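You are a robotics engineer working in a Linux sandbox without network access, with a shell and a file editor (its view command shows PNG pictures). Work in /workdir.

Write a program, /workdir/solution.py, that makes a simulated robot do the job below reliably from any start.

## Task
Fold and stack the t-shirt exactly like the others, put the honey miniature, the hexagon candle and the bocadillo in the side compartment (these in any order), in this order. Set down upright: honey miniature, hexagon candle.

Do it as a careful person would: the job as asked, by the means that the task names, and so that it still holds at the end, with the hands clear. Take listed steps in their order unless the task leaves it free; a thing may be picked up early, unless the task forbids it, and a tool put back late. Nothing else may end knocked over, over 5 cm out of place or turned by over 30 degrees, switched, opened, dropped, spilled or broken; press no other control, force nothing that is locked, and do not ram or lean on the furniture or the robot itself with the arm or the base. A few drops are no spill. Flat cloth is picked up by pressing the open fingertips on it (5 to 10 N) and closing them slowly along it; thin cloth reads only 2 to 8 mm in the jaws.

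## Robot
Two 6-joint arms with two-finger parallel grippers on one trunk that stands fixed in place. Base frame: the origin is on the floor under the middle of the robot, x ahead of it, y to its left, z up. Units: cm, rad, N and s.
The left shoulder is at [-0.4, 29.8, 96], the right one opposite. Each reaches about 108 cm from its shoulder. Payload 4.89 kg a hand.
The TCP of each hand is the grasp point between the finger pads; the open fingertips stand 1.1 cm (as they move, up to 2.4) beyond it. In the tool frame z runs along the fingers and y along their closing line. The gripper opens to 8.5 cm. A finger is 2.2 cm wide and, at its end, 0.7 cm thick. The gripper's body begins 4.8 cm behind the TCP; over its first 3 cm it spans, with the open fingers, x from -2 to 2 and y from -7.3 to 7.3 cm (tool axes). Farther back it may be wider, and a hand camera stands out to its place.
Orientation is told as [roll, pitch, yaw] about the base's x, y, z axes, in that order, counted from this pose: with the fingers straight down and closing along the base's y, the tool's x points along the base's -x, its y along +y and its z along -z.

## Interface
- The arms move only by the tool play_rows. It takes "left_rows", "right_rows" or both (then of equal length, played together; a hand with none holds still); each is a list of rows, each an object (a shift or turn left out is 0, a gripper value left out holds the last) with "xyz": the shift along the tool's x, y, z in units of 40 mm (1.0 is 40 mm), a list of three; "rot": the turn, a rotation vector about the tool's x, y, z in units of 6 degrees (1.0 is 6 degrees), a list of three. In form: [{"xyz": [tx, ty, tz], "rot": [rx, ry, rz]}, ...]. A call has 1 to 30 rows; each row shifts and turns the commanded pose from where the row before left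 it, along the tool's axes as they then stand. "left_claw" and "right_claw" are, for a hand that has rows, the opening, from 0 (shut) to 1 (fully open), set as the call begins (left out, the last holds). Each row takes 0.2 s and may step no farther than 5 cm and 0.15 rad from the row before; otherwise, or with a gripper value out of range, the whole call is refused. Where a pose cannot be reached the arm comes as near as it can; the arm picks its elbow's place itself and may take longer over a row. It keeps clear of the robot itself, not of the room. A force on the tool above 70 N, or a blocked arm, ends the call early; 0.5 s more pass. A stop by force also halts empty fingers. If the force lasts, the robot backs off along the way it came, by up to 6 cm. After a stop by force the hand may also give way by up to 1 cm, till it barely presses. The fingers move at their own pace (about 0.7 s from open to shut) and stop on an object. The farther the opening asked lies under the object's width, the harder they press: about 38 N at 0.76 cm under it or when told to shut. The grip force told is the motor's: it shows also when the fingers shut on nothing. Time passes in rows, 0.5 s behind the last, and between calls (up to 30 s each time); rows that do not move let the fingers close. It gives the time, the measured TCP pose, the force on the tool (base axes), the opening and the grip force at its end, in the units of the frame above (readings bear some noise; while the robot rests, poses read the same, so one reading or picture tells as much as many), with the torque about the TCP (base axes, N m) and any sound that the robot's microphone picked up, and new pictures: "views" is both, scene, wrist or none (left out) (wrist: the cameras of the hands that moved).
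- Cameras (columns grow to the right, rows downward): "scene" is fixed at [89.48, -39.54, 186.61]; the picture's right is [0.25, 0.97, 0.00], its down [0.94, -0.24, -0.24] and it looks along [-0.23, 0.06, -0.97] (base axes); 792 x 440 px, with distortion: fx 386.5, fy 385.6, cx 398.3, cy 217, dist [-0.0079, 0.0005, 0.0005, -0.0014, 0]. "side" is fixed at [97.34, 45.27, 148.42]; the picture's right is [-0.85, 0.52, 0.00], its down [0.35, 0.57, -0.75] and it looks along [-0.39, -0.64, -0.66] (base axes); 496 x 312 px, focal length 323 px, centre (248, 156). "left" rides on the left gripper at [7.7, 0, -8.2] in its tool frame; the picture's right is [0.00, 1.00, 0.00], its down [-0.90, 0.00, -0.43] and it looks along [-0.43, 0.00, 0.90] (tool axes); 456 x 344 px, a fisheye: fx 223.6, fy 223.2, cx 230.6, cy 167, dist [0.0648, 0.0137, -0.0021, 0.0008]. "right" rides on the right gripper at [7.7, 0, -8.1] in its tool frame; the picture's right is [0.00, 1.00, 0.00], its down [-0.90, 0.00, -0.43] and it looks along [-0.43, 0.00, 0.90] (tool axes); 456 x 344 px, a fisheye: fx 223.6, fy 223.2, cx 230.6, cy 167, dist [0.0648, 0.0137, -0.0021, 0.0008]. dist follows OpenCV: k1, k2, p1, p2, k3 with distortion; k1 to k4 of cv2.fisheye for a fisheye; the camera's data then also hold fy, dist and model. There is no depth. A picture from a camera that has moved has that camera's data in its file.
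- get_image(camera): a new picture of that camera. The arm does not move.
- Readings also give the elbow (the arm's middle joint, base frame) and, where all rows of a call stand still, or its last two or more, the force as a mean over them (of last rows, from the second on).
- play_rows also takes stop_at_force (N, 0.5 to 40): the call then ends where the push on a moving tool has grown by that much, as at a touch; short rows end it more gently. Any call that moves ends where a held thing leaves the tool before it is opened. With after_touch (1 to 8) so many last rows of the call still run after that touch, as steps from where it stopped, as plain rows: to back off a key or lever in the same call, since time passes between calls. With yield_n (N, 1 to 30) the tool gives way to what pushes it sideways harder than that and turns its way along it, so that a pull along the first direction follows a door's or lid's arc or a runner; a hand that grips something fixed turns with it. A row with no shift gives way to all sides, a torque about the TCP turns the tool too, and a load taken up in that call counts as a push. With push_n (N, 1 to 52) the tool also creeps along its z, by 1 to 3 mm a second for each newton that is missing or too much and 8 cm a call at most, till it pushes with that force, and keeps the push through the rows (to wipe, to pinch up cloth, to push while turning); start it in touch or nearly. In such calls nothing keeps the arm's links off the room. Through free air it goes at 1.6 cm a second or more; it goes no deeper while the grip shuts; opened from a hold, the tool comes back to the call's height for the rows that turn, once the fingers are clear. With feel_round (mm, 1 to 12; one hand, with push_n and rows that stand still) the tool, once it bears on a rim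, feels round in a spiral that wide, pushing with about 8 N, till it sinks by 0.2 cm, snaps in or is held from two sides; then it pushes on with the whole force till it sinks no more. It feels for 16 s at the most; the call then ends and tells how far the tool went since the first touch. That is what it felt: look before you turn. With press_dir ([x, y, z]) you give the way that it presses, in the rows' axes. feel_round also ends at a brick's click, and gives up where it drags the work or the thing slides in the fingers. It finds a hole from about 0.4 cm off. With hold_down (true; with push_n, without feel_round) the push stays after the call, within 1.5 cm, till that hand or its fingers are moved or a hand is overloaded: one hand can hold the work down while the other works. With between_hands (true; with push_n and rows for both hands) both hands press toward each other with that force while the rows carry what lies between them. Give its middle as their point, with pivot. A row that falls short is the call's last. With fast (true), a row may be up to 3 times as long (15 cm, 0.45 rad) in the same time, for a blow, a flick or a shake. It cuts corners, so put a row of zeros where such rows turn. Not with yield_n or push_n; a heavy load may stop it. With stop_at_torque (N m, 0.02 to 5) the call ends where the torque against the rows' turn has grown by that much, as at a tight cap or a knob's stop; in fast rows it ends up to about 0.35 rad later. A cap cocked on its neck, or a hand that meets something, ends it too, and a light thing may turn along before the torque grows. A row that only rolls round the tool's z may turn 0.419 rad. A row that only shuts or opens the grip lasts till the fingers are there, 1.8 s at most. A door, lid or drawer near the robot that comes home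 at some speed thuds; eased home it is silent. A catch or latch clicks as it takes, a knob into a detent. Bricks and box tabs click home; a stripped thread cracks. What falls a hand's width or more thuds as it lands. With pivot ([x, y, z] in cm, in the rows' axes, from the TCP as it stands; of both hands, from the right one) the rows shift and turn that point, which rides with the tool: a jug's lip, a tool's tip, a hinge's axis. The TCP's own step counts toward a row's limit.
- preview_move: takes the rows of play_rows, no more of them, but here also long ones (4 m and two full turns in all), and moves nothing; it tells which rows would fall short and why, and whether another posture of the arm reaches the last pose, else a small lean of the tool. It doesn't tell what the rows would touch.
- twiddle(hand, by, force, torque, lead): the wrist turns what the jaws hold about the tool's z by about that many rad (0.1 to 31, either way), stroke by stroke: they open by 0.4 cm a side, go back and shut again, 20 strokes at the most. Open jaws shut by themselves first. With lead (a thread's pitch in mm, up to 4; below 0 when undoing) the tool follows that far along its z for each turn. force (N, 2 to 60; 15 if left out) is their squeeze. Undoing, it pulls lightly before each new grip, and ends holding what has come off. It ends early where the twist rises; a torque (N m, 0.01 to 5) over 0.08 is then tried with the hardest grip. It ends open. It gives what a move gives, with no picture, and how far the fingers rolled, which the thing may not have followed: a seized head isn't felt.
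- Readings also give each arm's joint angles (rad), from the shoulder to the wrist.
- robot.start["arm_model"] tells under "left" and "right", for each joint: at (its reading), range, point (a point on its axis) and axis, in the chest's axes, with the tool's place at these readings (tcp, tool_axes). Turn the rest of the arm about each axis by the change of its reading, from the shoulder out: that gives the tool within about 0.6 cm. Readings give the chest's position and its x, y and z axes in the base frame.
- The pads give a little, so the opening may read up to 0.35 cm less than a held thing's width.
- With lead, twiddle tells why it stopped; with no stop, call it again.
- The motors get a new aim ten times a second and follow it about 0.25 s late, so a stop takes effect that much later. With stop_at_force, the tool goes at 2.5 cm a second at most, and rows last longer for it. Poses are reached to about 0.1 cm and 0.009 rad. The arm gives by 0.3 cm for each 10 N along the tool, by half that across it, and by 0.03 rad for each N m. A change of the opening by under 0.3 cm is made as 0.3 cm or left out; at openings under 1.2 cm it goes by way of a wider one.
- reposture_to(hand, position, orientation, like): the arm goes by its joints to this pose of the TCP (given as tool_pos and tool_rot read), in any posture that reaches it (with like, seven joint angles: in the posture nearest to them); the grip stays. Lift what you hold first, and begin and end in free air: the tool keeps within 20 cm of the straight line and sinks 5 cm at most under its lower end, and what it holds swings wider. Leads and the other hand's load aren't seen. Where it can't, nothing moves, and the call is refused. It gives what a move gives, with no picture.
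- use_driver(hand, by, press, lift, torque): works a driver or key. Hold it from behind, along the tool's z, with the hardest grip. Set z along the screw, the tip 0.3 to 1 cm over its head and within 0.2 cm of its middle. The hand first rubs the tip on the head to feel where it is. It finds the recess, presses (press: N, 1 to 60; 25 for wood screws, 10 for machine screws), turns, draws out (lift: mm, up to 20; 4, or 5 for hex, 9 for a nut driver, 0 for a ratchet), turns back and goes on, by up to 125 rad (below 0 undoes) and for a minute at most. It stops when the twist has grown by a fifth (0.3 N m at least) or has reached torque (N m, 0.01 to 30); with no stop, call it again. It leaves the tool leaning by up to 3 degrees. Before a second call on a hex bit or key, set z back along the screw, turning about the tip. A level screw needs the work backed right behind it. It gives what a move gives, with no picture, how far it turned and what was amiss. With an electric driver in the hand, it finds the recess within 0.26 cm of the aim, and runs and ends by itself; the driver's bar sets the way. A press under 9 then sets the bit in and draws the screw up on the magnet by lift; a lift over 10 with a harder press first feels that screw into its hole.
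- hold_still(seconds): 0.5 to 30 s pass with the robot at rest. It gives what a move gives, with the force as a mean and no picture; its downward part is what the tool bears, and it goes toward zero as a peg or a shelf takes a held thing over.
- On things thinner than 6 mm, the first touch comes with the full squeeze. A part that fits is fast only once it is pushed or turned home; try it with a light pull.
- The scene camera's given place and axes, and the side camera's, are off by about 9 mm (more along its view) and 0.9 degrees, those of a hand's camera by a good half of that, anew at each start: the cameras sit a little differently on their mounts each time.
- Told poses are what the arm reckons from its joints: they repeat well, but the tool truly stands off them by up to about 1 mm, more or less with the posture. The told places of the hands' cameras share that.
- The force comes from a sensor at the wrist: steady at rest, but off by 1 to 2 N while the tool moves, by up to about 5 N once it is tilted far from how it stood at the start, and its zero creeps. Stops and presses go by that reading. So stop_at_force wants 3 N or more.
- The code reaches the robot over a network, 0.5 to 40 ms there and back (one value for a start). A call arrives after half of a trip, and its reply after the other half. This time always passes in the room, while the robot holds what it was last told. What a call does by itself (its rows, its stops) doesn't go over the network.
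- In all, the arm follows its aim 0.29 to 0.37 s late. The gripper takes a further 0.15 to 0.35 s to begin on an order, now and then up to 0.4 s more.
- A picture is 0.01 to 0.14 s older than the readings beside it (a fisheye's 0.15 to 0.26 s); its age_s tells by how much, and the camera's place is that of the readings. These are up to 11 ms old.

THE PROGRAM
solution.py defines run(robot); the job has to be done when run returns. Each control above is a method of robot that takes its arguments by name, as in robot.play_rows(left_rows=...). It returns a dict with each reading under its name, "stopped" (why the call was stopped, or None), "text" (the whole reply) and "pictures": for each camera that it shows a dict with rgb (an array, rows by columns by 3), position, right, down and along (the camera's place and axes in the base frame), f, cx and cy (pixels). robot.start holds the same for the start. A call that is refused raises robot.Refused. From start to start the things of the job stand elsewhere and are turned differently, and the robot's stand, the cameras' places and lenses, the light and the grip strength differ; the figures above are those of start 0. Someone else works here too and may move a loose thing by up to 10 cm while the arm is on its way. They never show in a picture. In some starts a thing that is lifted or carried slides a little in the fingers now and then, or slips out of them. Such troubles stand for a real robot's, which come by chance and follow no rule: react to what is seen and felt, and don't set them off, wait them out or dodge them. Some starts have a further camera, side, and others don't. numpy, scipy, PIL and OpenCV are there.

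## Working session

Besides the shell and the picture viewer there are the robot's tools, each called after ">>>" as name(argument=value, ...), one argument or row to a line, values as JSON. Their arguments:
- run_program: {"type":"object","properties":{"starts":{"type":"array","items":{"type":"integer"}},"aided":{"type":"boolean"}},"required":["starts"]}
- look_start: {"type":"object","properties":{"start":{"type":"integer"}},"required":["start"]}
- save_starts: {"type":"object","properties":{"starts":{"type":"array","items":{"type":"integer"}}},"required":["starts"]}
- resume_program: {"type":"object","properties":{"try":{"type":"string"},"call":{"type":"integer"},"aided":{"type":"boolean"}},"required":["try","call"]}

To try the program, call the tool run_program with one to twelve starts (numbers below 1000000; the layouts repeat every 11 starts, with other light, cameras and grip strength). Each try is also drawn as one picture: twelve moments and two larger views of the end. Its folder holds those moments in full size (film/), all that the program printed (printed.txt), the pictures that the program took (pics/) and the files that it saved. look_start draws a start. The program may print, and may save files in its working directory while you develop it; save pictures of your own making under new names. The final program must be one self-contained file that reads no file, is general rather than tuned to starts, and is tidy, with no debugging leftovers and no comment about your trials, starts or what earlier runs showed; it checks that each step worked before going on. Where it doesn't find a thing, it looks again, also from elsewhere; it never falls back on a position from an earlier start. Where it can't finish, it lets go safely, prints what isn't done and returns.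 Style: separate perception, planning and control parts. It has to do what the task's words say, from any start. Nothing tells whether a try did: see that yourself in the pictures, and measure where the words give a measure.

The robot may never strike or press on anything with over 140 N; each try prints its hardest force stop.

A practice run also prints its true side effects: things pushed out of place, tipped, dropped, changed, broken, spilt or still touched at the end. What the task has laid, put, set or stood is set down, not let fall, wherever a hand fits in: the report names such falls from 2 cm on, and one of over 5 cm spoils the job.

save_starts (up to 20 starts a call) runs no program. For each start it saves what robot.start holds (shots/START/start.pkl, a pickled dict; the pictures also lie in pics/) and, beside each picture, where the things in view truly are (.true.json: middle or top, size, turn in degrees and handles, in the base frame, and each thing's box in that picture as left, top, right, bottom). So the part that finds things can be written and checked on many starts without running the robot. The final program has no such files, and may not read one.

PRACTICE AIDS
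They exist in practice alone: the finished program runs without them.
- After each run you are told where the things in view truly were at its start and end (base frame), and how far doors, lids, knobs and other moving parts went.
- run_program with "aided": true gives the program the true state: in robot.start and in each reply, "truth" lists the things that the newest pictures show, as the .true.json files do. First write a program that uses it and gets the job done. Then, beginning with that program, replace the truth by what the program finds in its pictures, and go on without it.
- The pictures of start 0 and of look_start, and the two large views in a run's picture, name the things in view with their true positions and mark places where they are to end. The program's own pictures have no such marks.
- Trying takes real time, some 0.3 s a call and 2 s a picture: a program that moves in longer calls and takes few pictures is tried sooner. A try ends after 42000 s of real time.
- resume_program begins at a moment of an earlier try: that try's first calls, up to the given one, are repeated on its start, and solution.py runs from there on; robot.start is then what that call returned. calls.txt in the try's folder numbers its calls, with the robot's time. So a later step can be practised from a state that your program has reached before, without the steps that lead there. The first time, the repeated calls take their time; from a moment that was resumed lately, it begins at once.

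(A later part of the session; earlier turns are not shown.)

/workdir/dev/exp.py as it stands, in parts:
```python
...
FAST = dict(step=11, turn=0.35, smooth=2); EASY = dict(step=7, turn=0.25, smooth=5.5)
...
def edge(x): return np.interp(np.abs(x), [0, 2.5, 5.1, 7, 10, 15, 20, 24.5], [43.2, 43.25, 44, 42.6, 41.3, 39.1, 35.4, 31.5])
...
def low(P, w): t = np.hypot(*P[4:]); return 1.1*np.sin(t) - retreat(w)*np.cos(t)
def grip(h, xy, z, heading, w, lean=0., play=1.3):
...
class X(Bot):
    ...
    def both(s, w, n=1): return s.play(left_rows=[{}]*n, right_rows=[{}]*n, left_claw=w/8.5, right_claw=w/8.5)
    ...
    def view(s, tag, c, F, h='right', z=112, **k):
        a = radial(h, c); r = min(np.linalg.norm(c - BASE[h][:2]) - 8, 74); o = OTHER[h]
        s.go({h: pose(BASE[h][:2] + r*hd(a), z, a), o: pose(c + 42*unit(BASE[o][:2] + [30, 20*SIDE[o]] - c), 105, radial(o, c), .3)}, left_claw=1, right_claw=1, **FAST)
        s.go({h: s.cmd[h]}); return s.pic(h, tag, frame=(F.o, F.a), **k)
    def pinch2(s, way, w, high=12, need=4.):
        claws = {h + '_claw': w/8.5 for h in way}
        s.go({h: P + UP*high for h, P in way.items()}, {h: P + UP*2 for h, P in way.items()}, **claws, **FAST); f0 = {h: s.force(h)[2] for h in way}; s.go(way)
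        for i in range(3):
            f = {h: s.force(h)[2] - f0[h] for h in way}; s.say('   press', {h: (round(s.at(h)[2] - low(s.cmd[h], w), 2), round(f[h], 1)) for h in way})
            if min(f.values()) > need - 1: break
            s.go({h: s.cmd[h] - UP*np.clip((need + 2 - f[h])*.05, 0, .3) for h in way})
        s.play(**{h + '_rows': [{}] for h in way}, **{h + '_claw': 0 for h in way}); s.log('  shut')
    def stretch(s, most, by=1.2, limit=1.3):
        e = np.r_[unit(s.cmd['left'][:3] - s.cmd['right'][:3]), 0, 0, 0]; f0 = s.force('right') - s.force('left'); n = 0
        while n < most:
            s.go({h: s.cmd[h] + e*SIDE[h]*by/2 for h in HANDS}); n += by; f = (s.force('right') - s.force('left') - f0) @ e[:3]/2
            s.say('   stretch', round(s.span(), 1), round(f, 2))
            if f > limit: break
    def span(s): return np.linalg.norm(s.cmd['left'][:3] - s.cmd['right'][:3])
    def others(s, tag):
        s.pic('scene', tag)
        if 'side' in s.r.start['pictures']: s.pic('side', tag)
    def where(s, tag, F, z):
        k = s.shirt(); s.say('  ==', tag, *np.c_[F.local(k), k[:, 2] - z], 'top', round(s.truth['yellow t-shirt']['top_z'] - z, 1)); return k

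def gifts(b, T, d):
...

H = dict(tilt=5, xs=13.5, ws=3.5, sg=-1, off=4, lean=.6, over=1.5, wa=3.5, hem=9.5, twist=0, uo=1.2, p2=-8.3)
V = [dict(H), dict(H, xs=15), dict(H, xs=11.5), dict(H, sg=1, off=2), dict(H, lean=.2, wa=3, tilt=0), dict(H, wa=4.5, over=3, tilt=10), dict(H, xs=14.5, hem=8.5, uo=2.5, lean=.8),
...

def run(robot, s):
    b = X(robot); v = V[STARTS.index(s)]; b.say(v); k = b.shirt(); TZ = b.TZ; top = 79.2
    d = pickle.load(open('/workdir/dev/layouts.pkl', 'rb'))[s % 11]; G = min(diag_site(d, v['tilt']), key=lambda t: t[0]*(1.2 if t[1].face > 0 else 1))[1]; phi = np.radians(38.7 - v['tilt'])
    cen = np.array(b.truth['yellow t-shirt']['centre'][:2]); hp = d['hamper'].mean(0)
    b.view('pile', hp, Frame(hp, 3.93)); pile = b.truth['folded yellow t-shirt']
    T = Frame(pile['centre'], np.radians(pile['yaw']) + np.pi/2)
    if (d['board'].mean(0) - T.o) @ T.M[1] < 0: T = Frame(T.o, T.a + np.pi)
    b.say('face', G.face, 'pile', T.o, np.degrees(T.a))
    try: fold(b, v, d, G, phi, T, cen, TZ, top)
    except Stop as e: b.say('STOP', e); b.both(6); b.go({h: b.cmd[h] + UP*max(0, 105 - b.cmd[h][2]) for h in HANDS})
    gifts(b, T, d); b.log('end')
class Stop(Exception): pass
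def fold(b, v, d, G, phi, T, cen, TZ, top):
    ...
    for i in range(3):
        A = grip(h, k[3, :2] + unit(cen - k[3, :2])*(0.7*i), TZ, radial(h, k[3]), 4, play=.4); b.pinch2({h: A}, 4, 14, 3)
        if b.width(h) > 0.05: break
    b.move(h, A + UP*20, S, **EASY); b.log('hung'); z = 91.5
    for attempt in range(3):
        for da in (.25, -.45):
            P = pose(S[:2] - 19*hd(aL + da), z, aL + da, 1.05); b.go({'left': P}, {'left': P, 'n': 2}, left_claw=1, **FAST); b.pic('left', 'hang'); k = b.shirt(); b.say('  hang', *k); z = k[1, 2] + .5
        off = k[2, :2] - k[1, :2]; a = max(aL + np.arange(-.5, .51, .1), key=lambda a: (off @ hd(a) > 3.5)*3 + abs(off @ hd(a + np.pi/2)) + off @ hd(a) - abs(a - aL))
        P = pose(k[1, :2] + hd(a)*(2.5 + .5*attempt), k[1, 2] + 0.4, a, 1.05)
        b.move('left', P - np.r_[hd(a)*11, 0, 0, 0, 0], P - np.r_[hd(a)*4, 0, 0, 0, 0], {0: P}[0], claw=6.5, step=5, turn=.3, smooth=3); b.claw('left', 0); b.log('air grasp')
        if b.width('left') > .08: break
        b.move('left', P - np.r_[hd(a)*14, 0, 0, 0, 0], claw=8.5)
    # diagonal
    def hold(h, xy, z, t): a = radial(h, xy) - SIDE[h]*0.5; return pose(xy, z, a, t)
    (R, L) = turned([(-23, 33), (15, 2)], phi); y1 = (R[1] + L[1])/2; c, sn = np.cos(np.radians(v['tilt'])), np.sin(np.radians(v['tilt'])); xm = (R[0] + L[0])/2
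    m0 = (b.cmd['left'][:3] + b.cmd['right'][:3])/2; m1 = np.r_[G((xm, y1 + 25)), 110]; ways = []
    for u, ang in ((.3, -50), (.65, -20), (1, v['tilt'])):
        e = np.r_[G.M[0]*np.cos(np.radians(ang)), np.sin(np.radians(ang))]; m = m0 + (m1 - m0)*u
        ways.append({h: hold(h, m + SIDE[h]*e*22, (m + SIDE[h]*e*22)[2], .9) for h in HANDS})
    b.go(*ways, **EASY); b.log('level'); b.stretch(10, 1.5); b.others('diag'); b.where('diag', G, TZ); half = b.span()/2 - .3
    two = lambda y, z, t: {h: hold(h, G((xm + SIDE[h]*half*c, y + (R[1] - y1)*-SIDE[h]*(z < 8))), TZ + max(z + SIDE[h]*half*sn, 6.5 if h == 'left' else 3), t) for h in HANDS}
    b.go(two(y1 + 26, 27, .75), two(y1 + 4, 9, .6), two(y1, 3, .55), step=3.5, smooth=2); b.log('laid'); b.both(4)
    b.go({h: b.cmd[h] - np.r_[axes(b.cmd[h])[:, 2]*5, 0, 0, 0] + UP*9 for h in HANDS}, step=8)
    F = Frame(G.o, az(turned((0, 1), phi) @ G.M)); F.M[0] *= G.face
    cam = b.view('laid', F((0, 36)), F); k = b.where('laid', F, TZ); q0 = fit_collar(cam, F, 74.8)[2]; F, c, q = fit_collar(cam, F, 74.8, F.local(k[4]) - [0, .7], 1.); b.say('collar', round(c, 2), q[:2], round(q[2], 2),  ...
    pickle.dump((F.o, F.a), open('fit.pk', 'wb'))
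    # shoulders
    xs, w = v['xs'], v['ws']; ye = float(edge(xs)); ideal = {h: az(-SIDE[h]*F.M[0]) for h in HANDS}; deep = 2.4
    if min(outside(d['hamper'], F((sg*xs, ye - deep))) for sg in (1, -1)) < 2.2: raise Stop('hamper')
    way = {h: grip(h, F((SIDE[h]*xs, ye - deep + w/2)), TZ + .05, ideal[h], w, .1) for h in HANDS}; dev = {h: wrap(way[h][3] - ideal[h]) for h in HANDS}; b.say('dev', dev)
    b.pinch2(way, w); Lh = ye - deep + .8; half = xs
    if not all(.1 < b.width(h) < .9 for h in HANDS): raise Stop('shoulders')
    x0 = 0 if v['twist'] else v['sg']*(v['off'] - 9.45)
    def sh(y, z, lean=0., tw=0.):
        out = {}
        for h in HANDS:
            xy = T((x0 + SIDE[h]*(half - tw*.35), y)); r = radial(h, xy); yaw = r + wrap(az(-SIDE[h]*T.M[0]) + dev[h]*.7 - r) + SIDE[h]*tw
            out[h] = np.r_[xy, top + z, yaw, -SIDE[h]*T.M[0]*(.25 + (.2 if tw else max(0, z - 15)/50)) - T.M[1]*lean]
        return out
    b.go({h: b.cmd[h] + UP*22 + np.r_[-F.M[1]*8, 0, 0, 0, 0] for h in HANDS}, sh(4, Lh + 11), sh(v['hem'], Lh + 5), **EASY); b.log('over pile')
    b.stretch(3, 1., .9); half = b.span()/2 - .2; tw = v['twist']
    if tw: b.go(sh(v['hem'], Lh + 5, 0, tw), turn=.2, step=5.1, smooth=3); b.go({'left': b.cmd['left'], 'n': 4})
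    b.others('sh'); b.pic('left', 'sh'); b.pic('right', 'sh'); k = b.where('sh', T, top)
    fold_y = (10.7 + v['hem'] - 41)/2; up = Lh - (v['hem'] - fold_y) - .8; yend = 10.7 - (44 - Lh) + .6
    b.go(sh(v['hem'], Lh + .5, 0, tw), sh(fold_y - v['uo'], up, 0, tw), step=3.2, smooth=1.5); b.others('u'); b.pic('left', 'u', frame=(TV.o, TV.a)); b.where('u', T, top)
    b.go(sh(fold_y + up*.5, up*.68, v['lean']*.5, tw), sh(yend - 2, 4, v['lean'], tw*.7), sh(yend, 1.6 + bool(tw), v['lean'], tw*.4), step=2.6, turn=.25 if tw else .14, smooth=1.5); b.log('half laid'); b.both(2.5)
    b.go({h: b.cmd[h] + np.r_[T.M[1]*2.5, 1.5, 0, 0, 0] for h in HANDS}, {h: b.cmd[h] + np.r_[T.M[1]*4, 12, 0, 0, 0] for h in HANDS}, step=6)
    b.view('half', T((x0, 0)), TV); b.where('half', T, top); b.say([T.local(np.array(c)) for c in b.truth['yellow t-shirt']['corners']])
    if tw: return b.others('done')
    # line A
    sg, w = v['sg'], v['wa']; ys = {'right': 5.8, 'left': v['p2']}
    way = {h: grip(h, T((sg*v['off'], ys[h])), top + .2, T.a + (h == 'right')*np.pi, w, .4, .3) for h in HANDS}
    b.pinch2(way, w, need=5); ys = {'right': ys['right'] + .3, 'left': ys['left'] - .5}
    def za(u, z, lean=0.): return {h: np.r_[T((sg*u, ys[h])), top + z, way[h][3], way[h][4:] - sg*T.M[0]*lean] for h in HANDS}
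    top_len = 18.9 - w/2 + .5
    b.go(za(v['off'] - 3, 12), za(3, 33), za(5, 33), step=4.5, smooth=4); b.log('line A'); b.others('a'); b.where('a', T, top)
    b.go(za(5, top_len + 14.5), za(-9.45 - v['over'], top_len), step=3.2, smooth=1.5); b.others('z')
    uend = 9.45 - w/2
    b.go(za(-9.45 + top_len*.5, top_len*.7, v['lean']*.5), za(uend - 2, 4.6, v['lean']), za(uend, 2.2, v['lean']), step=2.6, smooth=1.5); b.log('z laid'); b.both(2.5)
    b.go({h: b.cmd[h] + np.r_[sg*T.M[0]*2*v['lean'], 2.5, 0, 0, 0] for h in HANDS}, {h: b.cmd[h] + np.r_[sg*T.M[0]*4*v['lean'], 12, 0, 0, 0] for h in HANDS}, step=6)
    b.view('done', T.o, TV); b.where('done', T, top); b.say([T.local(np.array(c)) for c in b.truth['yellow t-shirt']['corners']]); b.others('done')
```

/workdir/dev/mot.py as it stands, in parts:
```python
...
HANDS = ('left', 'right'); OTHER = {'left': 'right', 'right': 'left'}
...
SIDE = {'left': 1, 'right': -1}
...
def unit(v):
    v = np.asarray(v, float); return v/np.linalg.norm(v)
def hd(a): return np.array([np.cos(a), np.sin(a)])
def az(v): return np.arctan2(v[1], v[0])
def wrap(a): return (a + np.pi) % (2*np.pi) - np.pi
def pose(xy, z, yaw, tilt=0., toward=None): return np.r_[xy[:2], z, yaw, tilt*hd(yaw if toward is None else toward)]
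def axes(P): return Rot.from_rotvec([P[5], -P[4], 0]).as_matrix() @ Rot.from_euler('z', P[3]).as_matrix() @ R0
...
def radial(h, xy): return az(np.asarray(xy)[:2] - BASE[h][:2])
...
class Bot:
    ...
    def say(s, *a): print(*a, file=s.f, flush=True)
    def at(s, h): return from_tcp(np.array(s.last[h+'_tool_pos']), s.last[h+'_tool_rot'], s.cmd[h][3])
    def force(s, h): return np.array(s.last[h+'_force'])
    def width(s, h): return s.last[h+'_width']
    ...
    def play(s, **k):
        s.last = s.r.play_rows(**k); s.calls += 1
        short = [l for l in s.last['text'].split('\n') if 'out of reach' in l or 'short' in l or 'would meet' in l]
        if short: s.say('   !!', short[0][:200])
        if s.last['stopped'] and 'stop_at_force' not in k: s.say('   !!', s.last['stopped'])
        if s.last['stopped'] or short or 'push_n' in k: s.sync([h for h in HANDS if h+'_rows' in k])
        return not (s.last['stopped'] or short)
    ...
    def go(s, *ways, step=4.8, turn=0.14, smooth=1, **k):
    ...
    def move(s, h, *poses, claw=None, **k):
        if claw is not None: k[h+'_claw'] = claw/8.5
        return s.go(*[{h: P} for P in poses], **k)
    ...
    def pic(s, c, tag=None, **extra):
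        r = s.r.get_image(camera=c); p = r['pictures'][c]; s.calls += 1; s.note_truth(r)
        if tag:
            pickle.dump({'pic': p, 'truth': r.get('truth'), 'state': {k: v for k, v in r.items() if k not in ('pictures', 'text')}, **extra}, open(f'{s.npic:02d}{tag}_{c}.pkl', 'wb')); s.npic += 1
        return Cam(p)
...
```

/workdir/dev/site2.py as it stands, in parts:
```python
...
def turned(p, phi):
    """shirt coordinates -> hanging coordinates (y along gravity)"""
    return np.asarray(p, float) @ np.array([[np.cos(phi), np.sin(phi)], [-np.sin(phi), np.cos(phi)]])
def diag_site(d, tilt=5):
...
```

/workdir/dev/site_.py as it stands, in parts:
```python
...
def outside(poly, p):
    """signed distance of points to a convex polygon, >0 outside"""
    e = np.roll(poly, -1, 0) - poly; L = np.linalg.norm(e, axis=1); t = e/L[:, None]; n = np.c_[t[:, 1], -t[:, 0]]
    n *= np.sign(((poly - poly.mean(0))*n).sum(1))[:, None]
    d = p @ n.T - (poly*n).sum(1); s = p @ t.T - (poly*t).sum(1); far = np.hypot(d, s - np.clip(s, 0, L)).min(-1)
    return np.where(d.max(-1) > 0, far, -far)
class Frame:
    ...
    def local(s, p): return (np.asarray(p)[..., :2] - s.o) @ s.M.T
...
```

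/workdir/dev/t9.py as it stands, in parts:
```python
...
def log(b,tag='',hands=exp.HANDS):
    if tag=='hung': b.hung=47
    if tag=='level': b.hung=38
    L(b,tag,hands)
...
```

View /workdir/v/a.png

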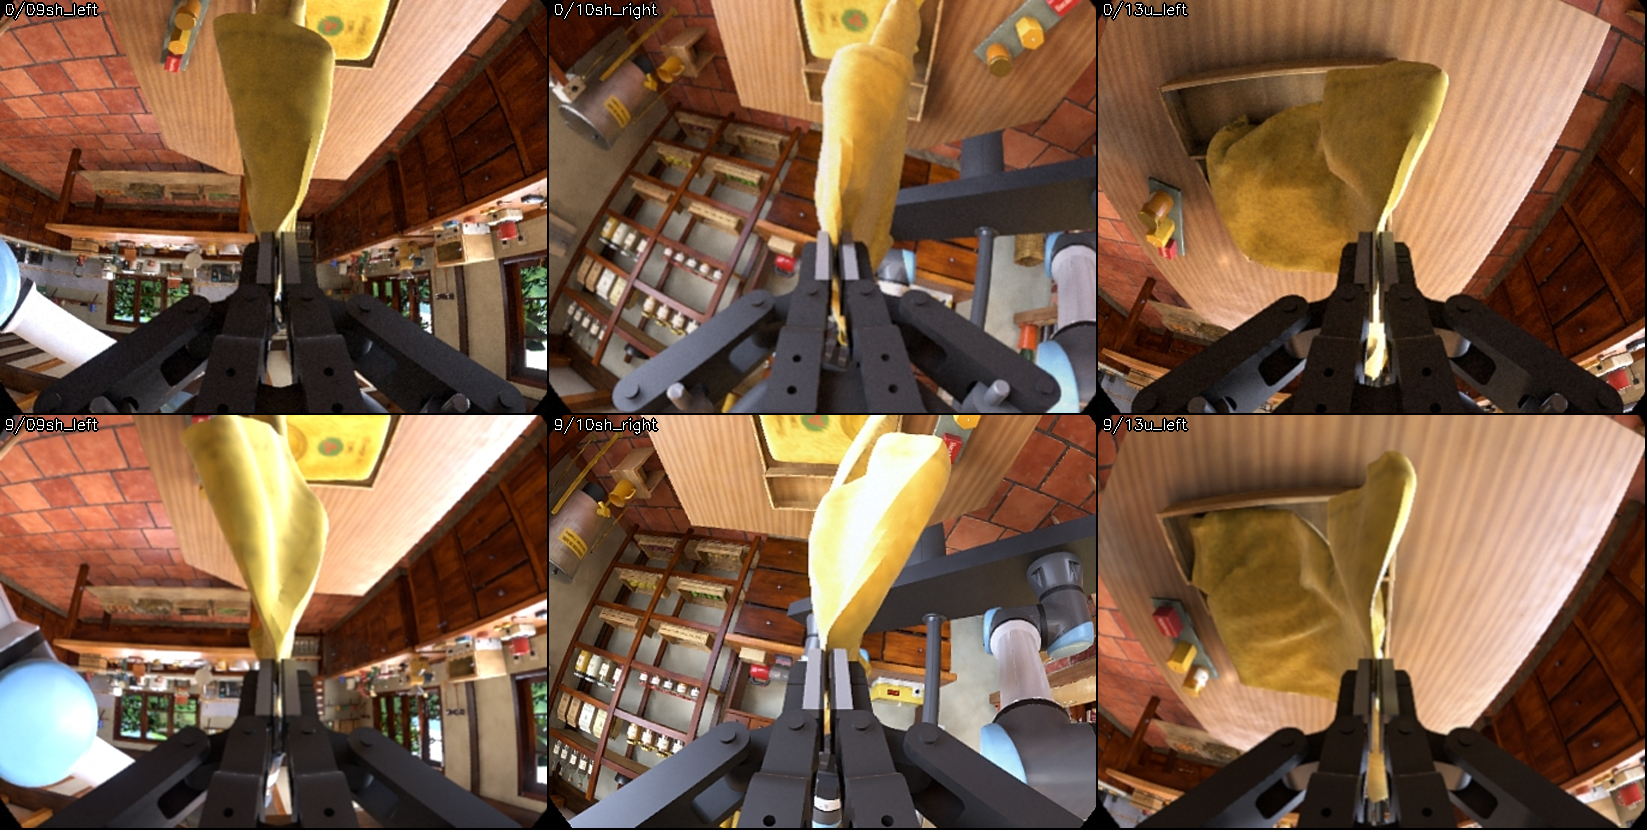

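```bash
cd /workdir/dev; cp exp.py exp10.py; python - <<'E'
s=open('exp.py').read()
a=s.index("    def pinch2("); b=s.index("    def stretch(")
s=s[:a]+'''    def pinch2(s, way, w, high=12, need=4., again=None):
        way = dict(way)
        for attempt in range(3):
            claws = {h + '_claw': w/8.5 for h in way}
            if attempt == 0: s.go({h: P + UP*high for h, P in way.items()}, {h: P + UP*2 for h, P in way.items()}, **claws, **FAST)
            else: s.go({h: s.cmd[h] + UP*2 for h in way}); s.go({h: P + UP*2 for h, P in way.items()}, {'n': 3}, **claws)
            f0 = {h: s.force(h)[2] for h in way}; s.go(way)
            for i in range(4):
                f = {h: s.force(h)[2] - f0[h] for h in way}; s.say('   press', *[f'{h[0]} {s.at(h)[2] - low(s.cmd[h], w):.2f} {f[h]:.1f}' for h in way])
                if min(f.values()) > need - 1: break
                s.go({h: s.cmd[h] - UP*np.clip((need + 2 - f[h])*.05, 0, .3) for h in way})
            s.play(**{h + '_rows': [{}] for h in way}, **{h + '_claw': 0 for h in way}); s.log('  shut')
            way = {h: P + (again[h] if again else 0) for h, P in way.items() if s.width(h) < .08}
            if not way: return True
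        return False
'''+s[b:]
a=s.index("H = dict("); b=s.index("def run(")
s=s[:a]+'''H = dict(face=1, tilt=5, xs=12.5, ws=3.5, deep=2.4, roll=.06, xc=0, ul=0., hl=0., back=0., sg=1, off=3, lean=1., over=1.5, wa=3.5, hem=9.5, uo=1.2, p1=6.3, p2=-8.3)
V = [dict(H, xs=13.5), dict(H, lean=1.25), dict(H, deep=1.7, ws=3, roll=.1, ul=.9, lean=.6), dict(H, xs=10.5, over=0), dict(H, xs=13.5, deep=1.7, ws=3, roll=.1, ul=.9, wa=4.5),
     dict(H, deep=3.4, ws=2.8, roll=0, ul=-.3, hl=-.3, lean=1.25, over=3), dict(H, xc=1, ws=3, roll=0), dict(H, back=2, wa=3), dict(H, xs=11.5, ul=.5, lean=1.25, wa=4.5, over=0), dict(H, xs=15, ul=-.3, hl=-.3),
     dict(H, face=-1, xs=13, ul=1., lean=1.25), dict(H, face=-1, xs=13, ul=1., deep=2., over=0)]
STARTS = [0, 1, 3, 4, 5, 6, 7, 8, 9, 10, 14, 20]

'''+s[b:]
s=s.replace("G = min(diag_site(d, v['tilt']), key=lambda t: t[0]*(1.2 if t[1].face > 0 else 1))[1]; phi = np.radians(38.7 - v['tilt'])","G = diag_site(d, v['tilt'])[v['face'] < 0][1]; phi = np.radians(38.7 - v['tilt'])")
s=s.replace("    gifts(b, T, d); b.log('end')","    b.log('end')")
s=s.replace("""    for i in range(3):
        A = grip(h, k[3, :2] + unit(cen - k[3, :2])*(0.7*i), TZ, radial(h, k[3]), 4, play=.4); b.pinch2({h: A}, 4, 14, 3)
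        if b.width(h) > 0.05: break
""","""    A = grip(h, k[3, :2], TZ, radial(h, k[3]), 4, play=.4); b.pinch2({h: A}, 4, 14, 3, {h: np.r_[unit(cen - k[3, :2])*.7, 0, 0, 0, 0]})
""")
s=s.replace("k[1, 2] + 0.4, a, 1.05)","k[1, 2] + 0.9, a, 1.05)").replace("hd(a)*(2.5 + .5*attempt)","hd(a)*(2.7 + .4*attempt)")
s=s.replace("(R, L) = turned([(-23, 33), (15, 2)], phi)","(R, L) = turned(np.array([(-23, 33), (15, 2)]) + ((.4, 2.5) if G.face > 0 else (2, 4)), phi)")
a=s.index("    # shoulders")
s=s[:a]+'''    # shoulders
    xs, w, deep = v['xs'], v['ws'], v['deep']; ye = float(edge(xs)); ideal = {h: az(-SIDE[h]*F.M[0]) for h in HANDS}; yp = ye - deep + w/2; Lh = ye - deep + .8
    if v['xc']: ideal = {h: az(-F.M[1]) for h in HANDS}; yp = ye - 2; Lh = yp
    if min(outside(d['hamper'], F((sg*xs, ye - deep))) for sg in (1, -1)) < 2.2: raise Stop('hamper')
    way = {h: grip(h, F((SIDE[h]*xs, yp)), TZ + .05, ideal[h], w, .1) for h in HANDS}; dev = {h: wrap(way[h][3] - az(-SIDE[h]*F.M[0])) for h in HANDS}; b.say('way', *[way[h][3:] for h in HANDS], 'dev', *dev.values())
    for h in HANDS: way[h][4:] -= F.M[1]*v['roll']; way[h][2] += v['roll']*w/2
    if not b.pinch2(way, w, again={h: np.r_[-F.M[1]*.4, 0, 0, 0, 0] for h in HANDS}) or max(b.width(h) for h in HANDS) > .9: raise Stop('shoulders')
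    half = xs - v['xc']*w/2; x0 = v['sg']*(v['off'] - 9.45)
    def sh(y, z, lean=0.):
        out = {}
        for h in HANDS:
            xy = T((x0 + SIDE[h]*half, y)); r = radial(h, xy); yaw = r + wrap(az(-SIDE[h]*T.M[0]) + dev[h]*(1 if v['xc'] else .7) - r)
            out[h] = np.r_[xy, top + z, yaw, -SIDE[h]*T.M[0]*(.25 + max(0, z - 15)/100) - T.M[1]*lean]
        return out
    def inward(h): return np.r_[-SIDE[h]*F.M[0]*(xs - half), 0, 0, 0, 0]
    hl, ul = v['hl'], v['ul']
    b.go({h: b.cmd[h] + UP*24 + np.r_[-F.M[1]*10, 0, 0, 0, 0] + inward(h) for h in HANDS}, {h: b.cmd[h] + UP*42 + np.r_[-F.M[1]*10, 0, 0, 0, 0] + inward(h) for h in HANDS}, sh(2, Lh + 8, hl), sh(v['hem'], Lh + 4, hl), **EASY); b.log('over pile')
    b.stretch(3, 1., .9); half = b.span()/2 - .2
    b.others('sh'); k = b.where('sh', T, top)
    fold_y = (10.7 + v['hem'] - 41)/2; up = Lh - (v['hem'] - fold_y) - .8; yend = 10.7 - (44 - Lh) + .6
    b.go(sh(v['hem'], Lh + .5, hl), sh(fold_y - v['uo'], up, hl), step=3.2, smooth=1.5); b.others('u'); b.where('u', T, top)
    end = [sh(yend + v['back'], 4, ul), sh(yend + v['back'], 2.8, ul)] if v['back'] else [sh(yend - 2, 4, ul)]
    b.go(sh(fold_y + up*.5, up*.68, (ul + hl)*.5), *end, sh(yend, 1.6 + max(ul - .6, 0), ul), step=2.6, turn=.2, smooth=1.5); b.log('half laid'); b.others('v'); b.both(2.5)
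    b.go({h: b.cmd[h] + np.r_[T.M[1]*3*ul, 2, 0, 0, 0] for h in HANDS}, {h: b.cmd[h] + np.r_[T.M[1]*4*ul, 12, 0, 0, 0] for h in HANDS}, step=6)
    b.view('half', T((x0, 0)), TV); b.where('half', T, top); b.say(*[T.local(np.array(c)) for c in b.truth['yellow t-shirt']['corners']])
    # line A
    sg, w, lean = v['sg'], v['wa'], v['lean']; ys = {'right': v['p1'], 'left': v['p2']}
    way = {h: grip(h, T((sg*v['off'], ys[h])), top + .2, T.a + (h == 'right')*np.pi, w, .4, .3) for h in HANDS}
    if not b.pinch2(way, w, need=5, again={h: np.r_[SIDE[h]*T.M[1]*.7, 0, 0, 0, 0] for h in HANDS}): raise Stop('line')
    def za(u, z, lean=0.): return {h: np.r_[T((sg*u, ys[h])), top + z, way[h][3], way[h][4:]*(1 - lean*.5) - sg*T.M[0]*lean] for h in HANDS}
    top_len = 18.9 - w/2 + .5
    b.go(za(v['off'] - 3, 12), za(3, 33), za(5, 33), step=4.5, smooth=4); b.log('line A'); s0 = b.span(); b.stretch(2.4, .8, 1.); ys = {h: ys[h] - SIDE[h]*(b.span() - s0 - .3)/2 for h in HANDS}; b.others('a'); b.where('a', T, top)
    b.go(za(5, top_len + 14.5), za(-9.45 - v['over'], top_len, .2*lean), step=3.2, smooth=1.5); b.others('z')
    uend = 9.45 - w/2*min(1, np.sin(lean)*1.15)
    b.go(za(-9.45 + top_len*.5, top_len*.7, lean*.6), za(uend - 2, 4.6, lean), za(uend, 2.2, lean), step=2.6, turn=.2, smooth=1.5); b.log('z laid'); b.say(*[b.cmd[h][3:] for h in HANDS]); b.others('y'); b.both(2.2)
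    b.go({h: b.cmd[h] - np.r_[axes(b.cmd[h])[:, 2]*4, 0, 0, 0] for h in HANDS}, {h: b.cmd[h] - np.r_[axes(b.cmd[h])[:, 2]*5, 0, 0, 0] + UP*10 for h in HANDS}, step=5)
    b.view('done', T.o, TV); b.where('done', T, top); b.say(*[T.local(np.array(c)) for c in b.truth['yellow t-shirt']['corners']]); b.others('done')
    a = radial('left', T.o); b.move('left', pose(T.o - 22*hd(a), 92, a, .85), **FAST); b.go({'left': b.cmd['left']}); b.pic('left', 'oblique')
'''
open('exp.py','w').write(s)
E
cat t9.py; python t9.py 2>&1 | tail -30
```

```text
import os, sys, exp, fake, numpy as np
os.makedirs('/tmp/f', exist_ok=True); os.chdir('/tmp/f'); open('log.txt','w')
def shirt(b):
    if not hasattr(b,'hung'): return np.vstack([b.truth['yellow t-shirt']['own_corners'], b.truth['yellow t-shirt']['neck']])
    return np.array([b.cmd['right'][:3]-[0,0,b.hung]]*5)
exp.X.shirt=shirt; L=exp.X.log
def log(b,tag='',hands=exp.HANDS):
    if tag=='hung': b.hung=47
    if tag=='level': b.hung=38
    L(b,tag,hands)
exp.X.log=log; S=exp.X.stretch
exp.X.stretch=lambda b,most,*a: S(b,most/3,*a)
fc=exp.fit_collar; exp.fit_collar=lambda cam,F,z,*a:(F,)+fc(cam,F,z)[1:]
for s in exp.STARTS:
    r=fake.Fake(s if s<20 else s%11); r.truth.append(dict(name='folded yellow t-shirt',centre=[96.3,52.6,78.2],yaw=86)) if s%11==2 else 0
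    print(s); exp.run(r,s); print('  t',round(r.st['clock']))
  File "/workdir/dev/exp.py", line 138, in fold
    cam = b.view('laid', F((0, 36)), F); k = b.where('laid', F, TZ); q0 = fit_collar(cam, F, 74.8)[2]; F, c, q = fit_collar(cam, F, 74.8, F.local(k[4]) - [0, .7], 1.); b.say('collar', round(c, 2), q[:2], round(q[2], 2), 'free', q0[:2], 'hem0', F.local(k[0]))
                                                                          ~~~~~~~~~~^^^^^^^^^^^^^^
  File "/workdir/dev/t9.py", line 13, in <lambda>
    fc=exp.fit_collar; exp.fit_collar=lambda cam,F,z,*a:(F,)+fc(cam,F,z)[1:]
                                                             ~~^^^^^^^^^
  File "/workdir/dev/exp.py", line 15, in fit_collar
    for _ in range(5): t = (np.median(Y[Y > t]) + np.percentile(Y[Y <= t], 70))/2
                                                  ~~~~~~~~~~~~~^^^^^^^^^^^^^^^
    return _quantile_unchecked(
        a, q, axis, out, overwrite_input, method, keepdims, weights)
    return _ureduce(a,
                    func=_quantile_ureduce_func,
    ...<5 lines>...
                    overwrite_input=overwrite_input,
                    method=method)
    r = func(a, **kwargs)
    result = _quantile(arr,
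                       quantiles=q,
    ...<2 lines>...
                       out=out,
                       weights=wgt)
    slices_having_nans = np.isnan(arr[-1, ...])
                                  ~~~^^^^^^^^^
IndexError: index -1 is out of bounds for axis 0 with size 0
```

```bash
cd /workdir/dev; cat fake.py; sed -i 's/^fc=exp.fit_collar.*/exp.fit_collar=lambda cam,F,z,*a:(F,0.,np.zeros(3))/' t9.py; python t9.py 2>&1 | tail -60
```

```text
"""kinematic stand-in robot to catch errors before a slow run"""
import pickle, json, sys, os, numpy as np
from mot import *
class Refused(Exception): pass
class Fake:
    Refused = Refused
    def __init__(s, n):
        s.start = pickle.load(open(f'/workdir/shots/{n}/start.pkl', 'rb')); s.st = dict(s.start)
        s.start['truth'] = s.truth = [t for c in ('scene', 'side') for t in json.load(open(f'/workdir/shots/{n}/pics/000_{c}.true.json'))['things']]
        s.P = {h: (np.array(s.st[h+'_tool_pos']), Rot.from_euler('xyz', s.st[h+'_tool_rot']).as_matrix() @ R0) for h in HANDS}
    def reply(s):
        for h in HANDS: s.st[h+'_tool_pos'] = s.P[h][0]; s.st[h+'_tool_rot'] = Rot.from_matrix(s.P[h][1] @ R0).as_euler('xyz')
        return dict(s.st, truth=s.truth)
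    def play_rows(s, **k):
        s.st['text'] = ''; s.st['stopped'] = None; m = 3 if k.get('fast') else 1
        for h in HANDS:
            if h+'_claw' in k: s.st[h+'_width'] = max(0.2, k[h+'_claw']*8.5); assert 0 <= k[h+'_claw'] <= 1
            rows = k.get(h+'_rows', []); assert len(rows) <= 30
            for r in rows:
                p, R = s.P[h]; d = np.array(r.get('xyz', [0, 0, 0]))*4; w = np.array(r.get('rot', [0, 0, 0]))*np.radians(6)
                assert np.linalg.norm(d) <= 5*m and np.linalg.norm(w) <= .15*m, (d, w)
                s.P[h] = p + R @ d, R @ Rot.from_rotvec(w).as_matrix()
                P = from_tcp(s.P[h][0], Rot.from_matrix(s.P[h][1] @ R0).as_euler('xyz'), 0); a = arm(h, P)
                if a[0] < 0 or abs(a[1]) > 3 or a[2] < 83: print('   REACH', h, P, np.round(a, 1).tolist())
                if 'stop_at_force' in k and P[2] <= 74.5: s.st['stopped'] = 'force'; break
        s.st['clock'] += 0.5 + 0.2*max(len(k.get(h+'_rows', [])) for h in HANDS)
        return s.reply()
    def get_image(s, camera): return s.reply()
0
  t 76
1
   REACH left [67.3 -3.6 82.4 -2.6  0.5 -1.1] [30.6, 1.9, 81.9]
   REACH left [66.9 -2.9 81.4 -2.6  0.5 -1.1] [31.0, 1.9, 80.9]
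   REACH left [66.9 -2.9 81.4 -2.6  0.5 -1.1] [31.0, 1.9, 80.9]
  t 79
3
  t 77
4
  t 76
5
   REACH right [ 75.6 -30.2  84.2   2.6   0.2   0.9] [27.8, -3.0, 101.3]
   REACH right [ 75.4 -30.5  88.7   2.6   0.2   0.9] [27.3, -3.0, 105.8]
   REACH right [ 75.2 -30.9  93.1   2.6   0.2   0.9] [26.5, -3.0, 110.3]
  t 77
6
   REACH left [67.9  5.  82.4 -2.5  0.6 -1.1] [34.7, 1.9, 82.2]
   REACH left [67.4  5.7 81.4 -2.5  0.6 -1.1] [35.2, 2.0, 81.3]
   REACH left [67.4  5.7 81.4 -2.5  0.6 -1.1] [35.2, 2.0, 81.3]
  t 76
7
  t 78
8
  t 77
9
   REACH left [66.9 -2.  82.4 -2.3  0.9 -0.9] [34.1, 1.6, 81.2]
   REACH left [66.3 -1.5 81.4 -2.3  0.9 -0.9] [34.6, 1.6, 80.2]
   REACH right [ 56.8 -13.3  81.4   0.9   1.1  -0.7] [37.2, -0.7, 82.7]
   REACH left [66.3 -1.5 81.4 -2.3  0.9 -0.9] [34.6, 1.6, 80.2]
   REACH right [ 56.8 -13.3  81.4   0.9   1.1  -0.7] [37.2, -0.7, 82.7]
   REACH left [63.6  1.3 83.4 -2.3  0.9 -0.9] [39.0, 1.6, 82.3]
  t 76
10
  t 79
14
   REACH left [60.1  3.9 82.4 -2.2  1.  -0.8] [43.3, 1.6, 81.1]
   REACH left [59.4  4.3 81.4 -2.2  1.  -0.8] [43.7, 1.6, 80.2]
   REACH left [59.4  4.3 81.4 -2.2  1.  -0.8] [43.7, 1.6, 80.2]
   REACH left [56.5  6.8 83.4 -2.2  1.  -0.8] [48.3, 1.6, 82.2]
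  t 77
20
  t 76
```

```bash
cd /workdir/dev; sed -i 's/lean=1.25/lean=1.1/g; s/dict(H, lean=1.1), /dict(H, lean=1.05), /' exp.py; python t9.py 2>&1 | grep -v " t "
```

```text
0
1
3
4
5
   REACH right [ 75.6 -30.2  84.2   2.6   0.2   0.9] [27.8, -3.0, 101.3]
   REACH right [ 75.4 -30.5  88.7   2.6   0.2   0.9] [27.3, -3.0, 105.8]
   REACH right [ 75.2 -30.9  93.1   2.6   0.2   0.9] [26.5, -3.0, 110.3]
6
7
8
9
10
14
20
```

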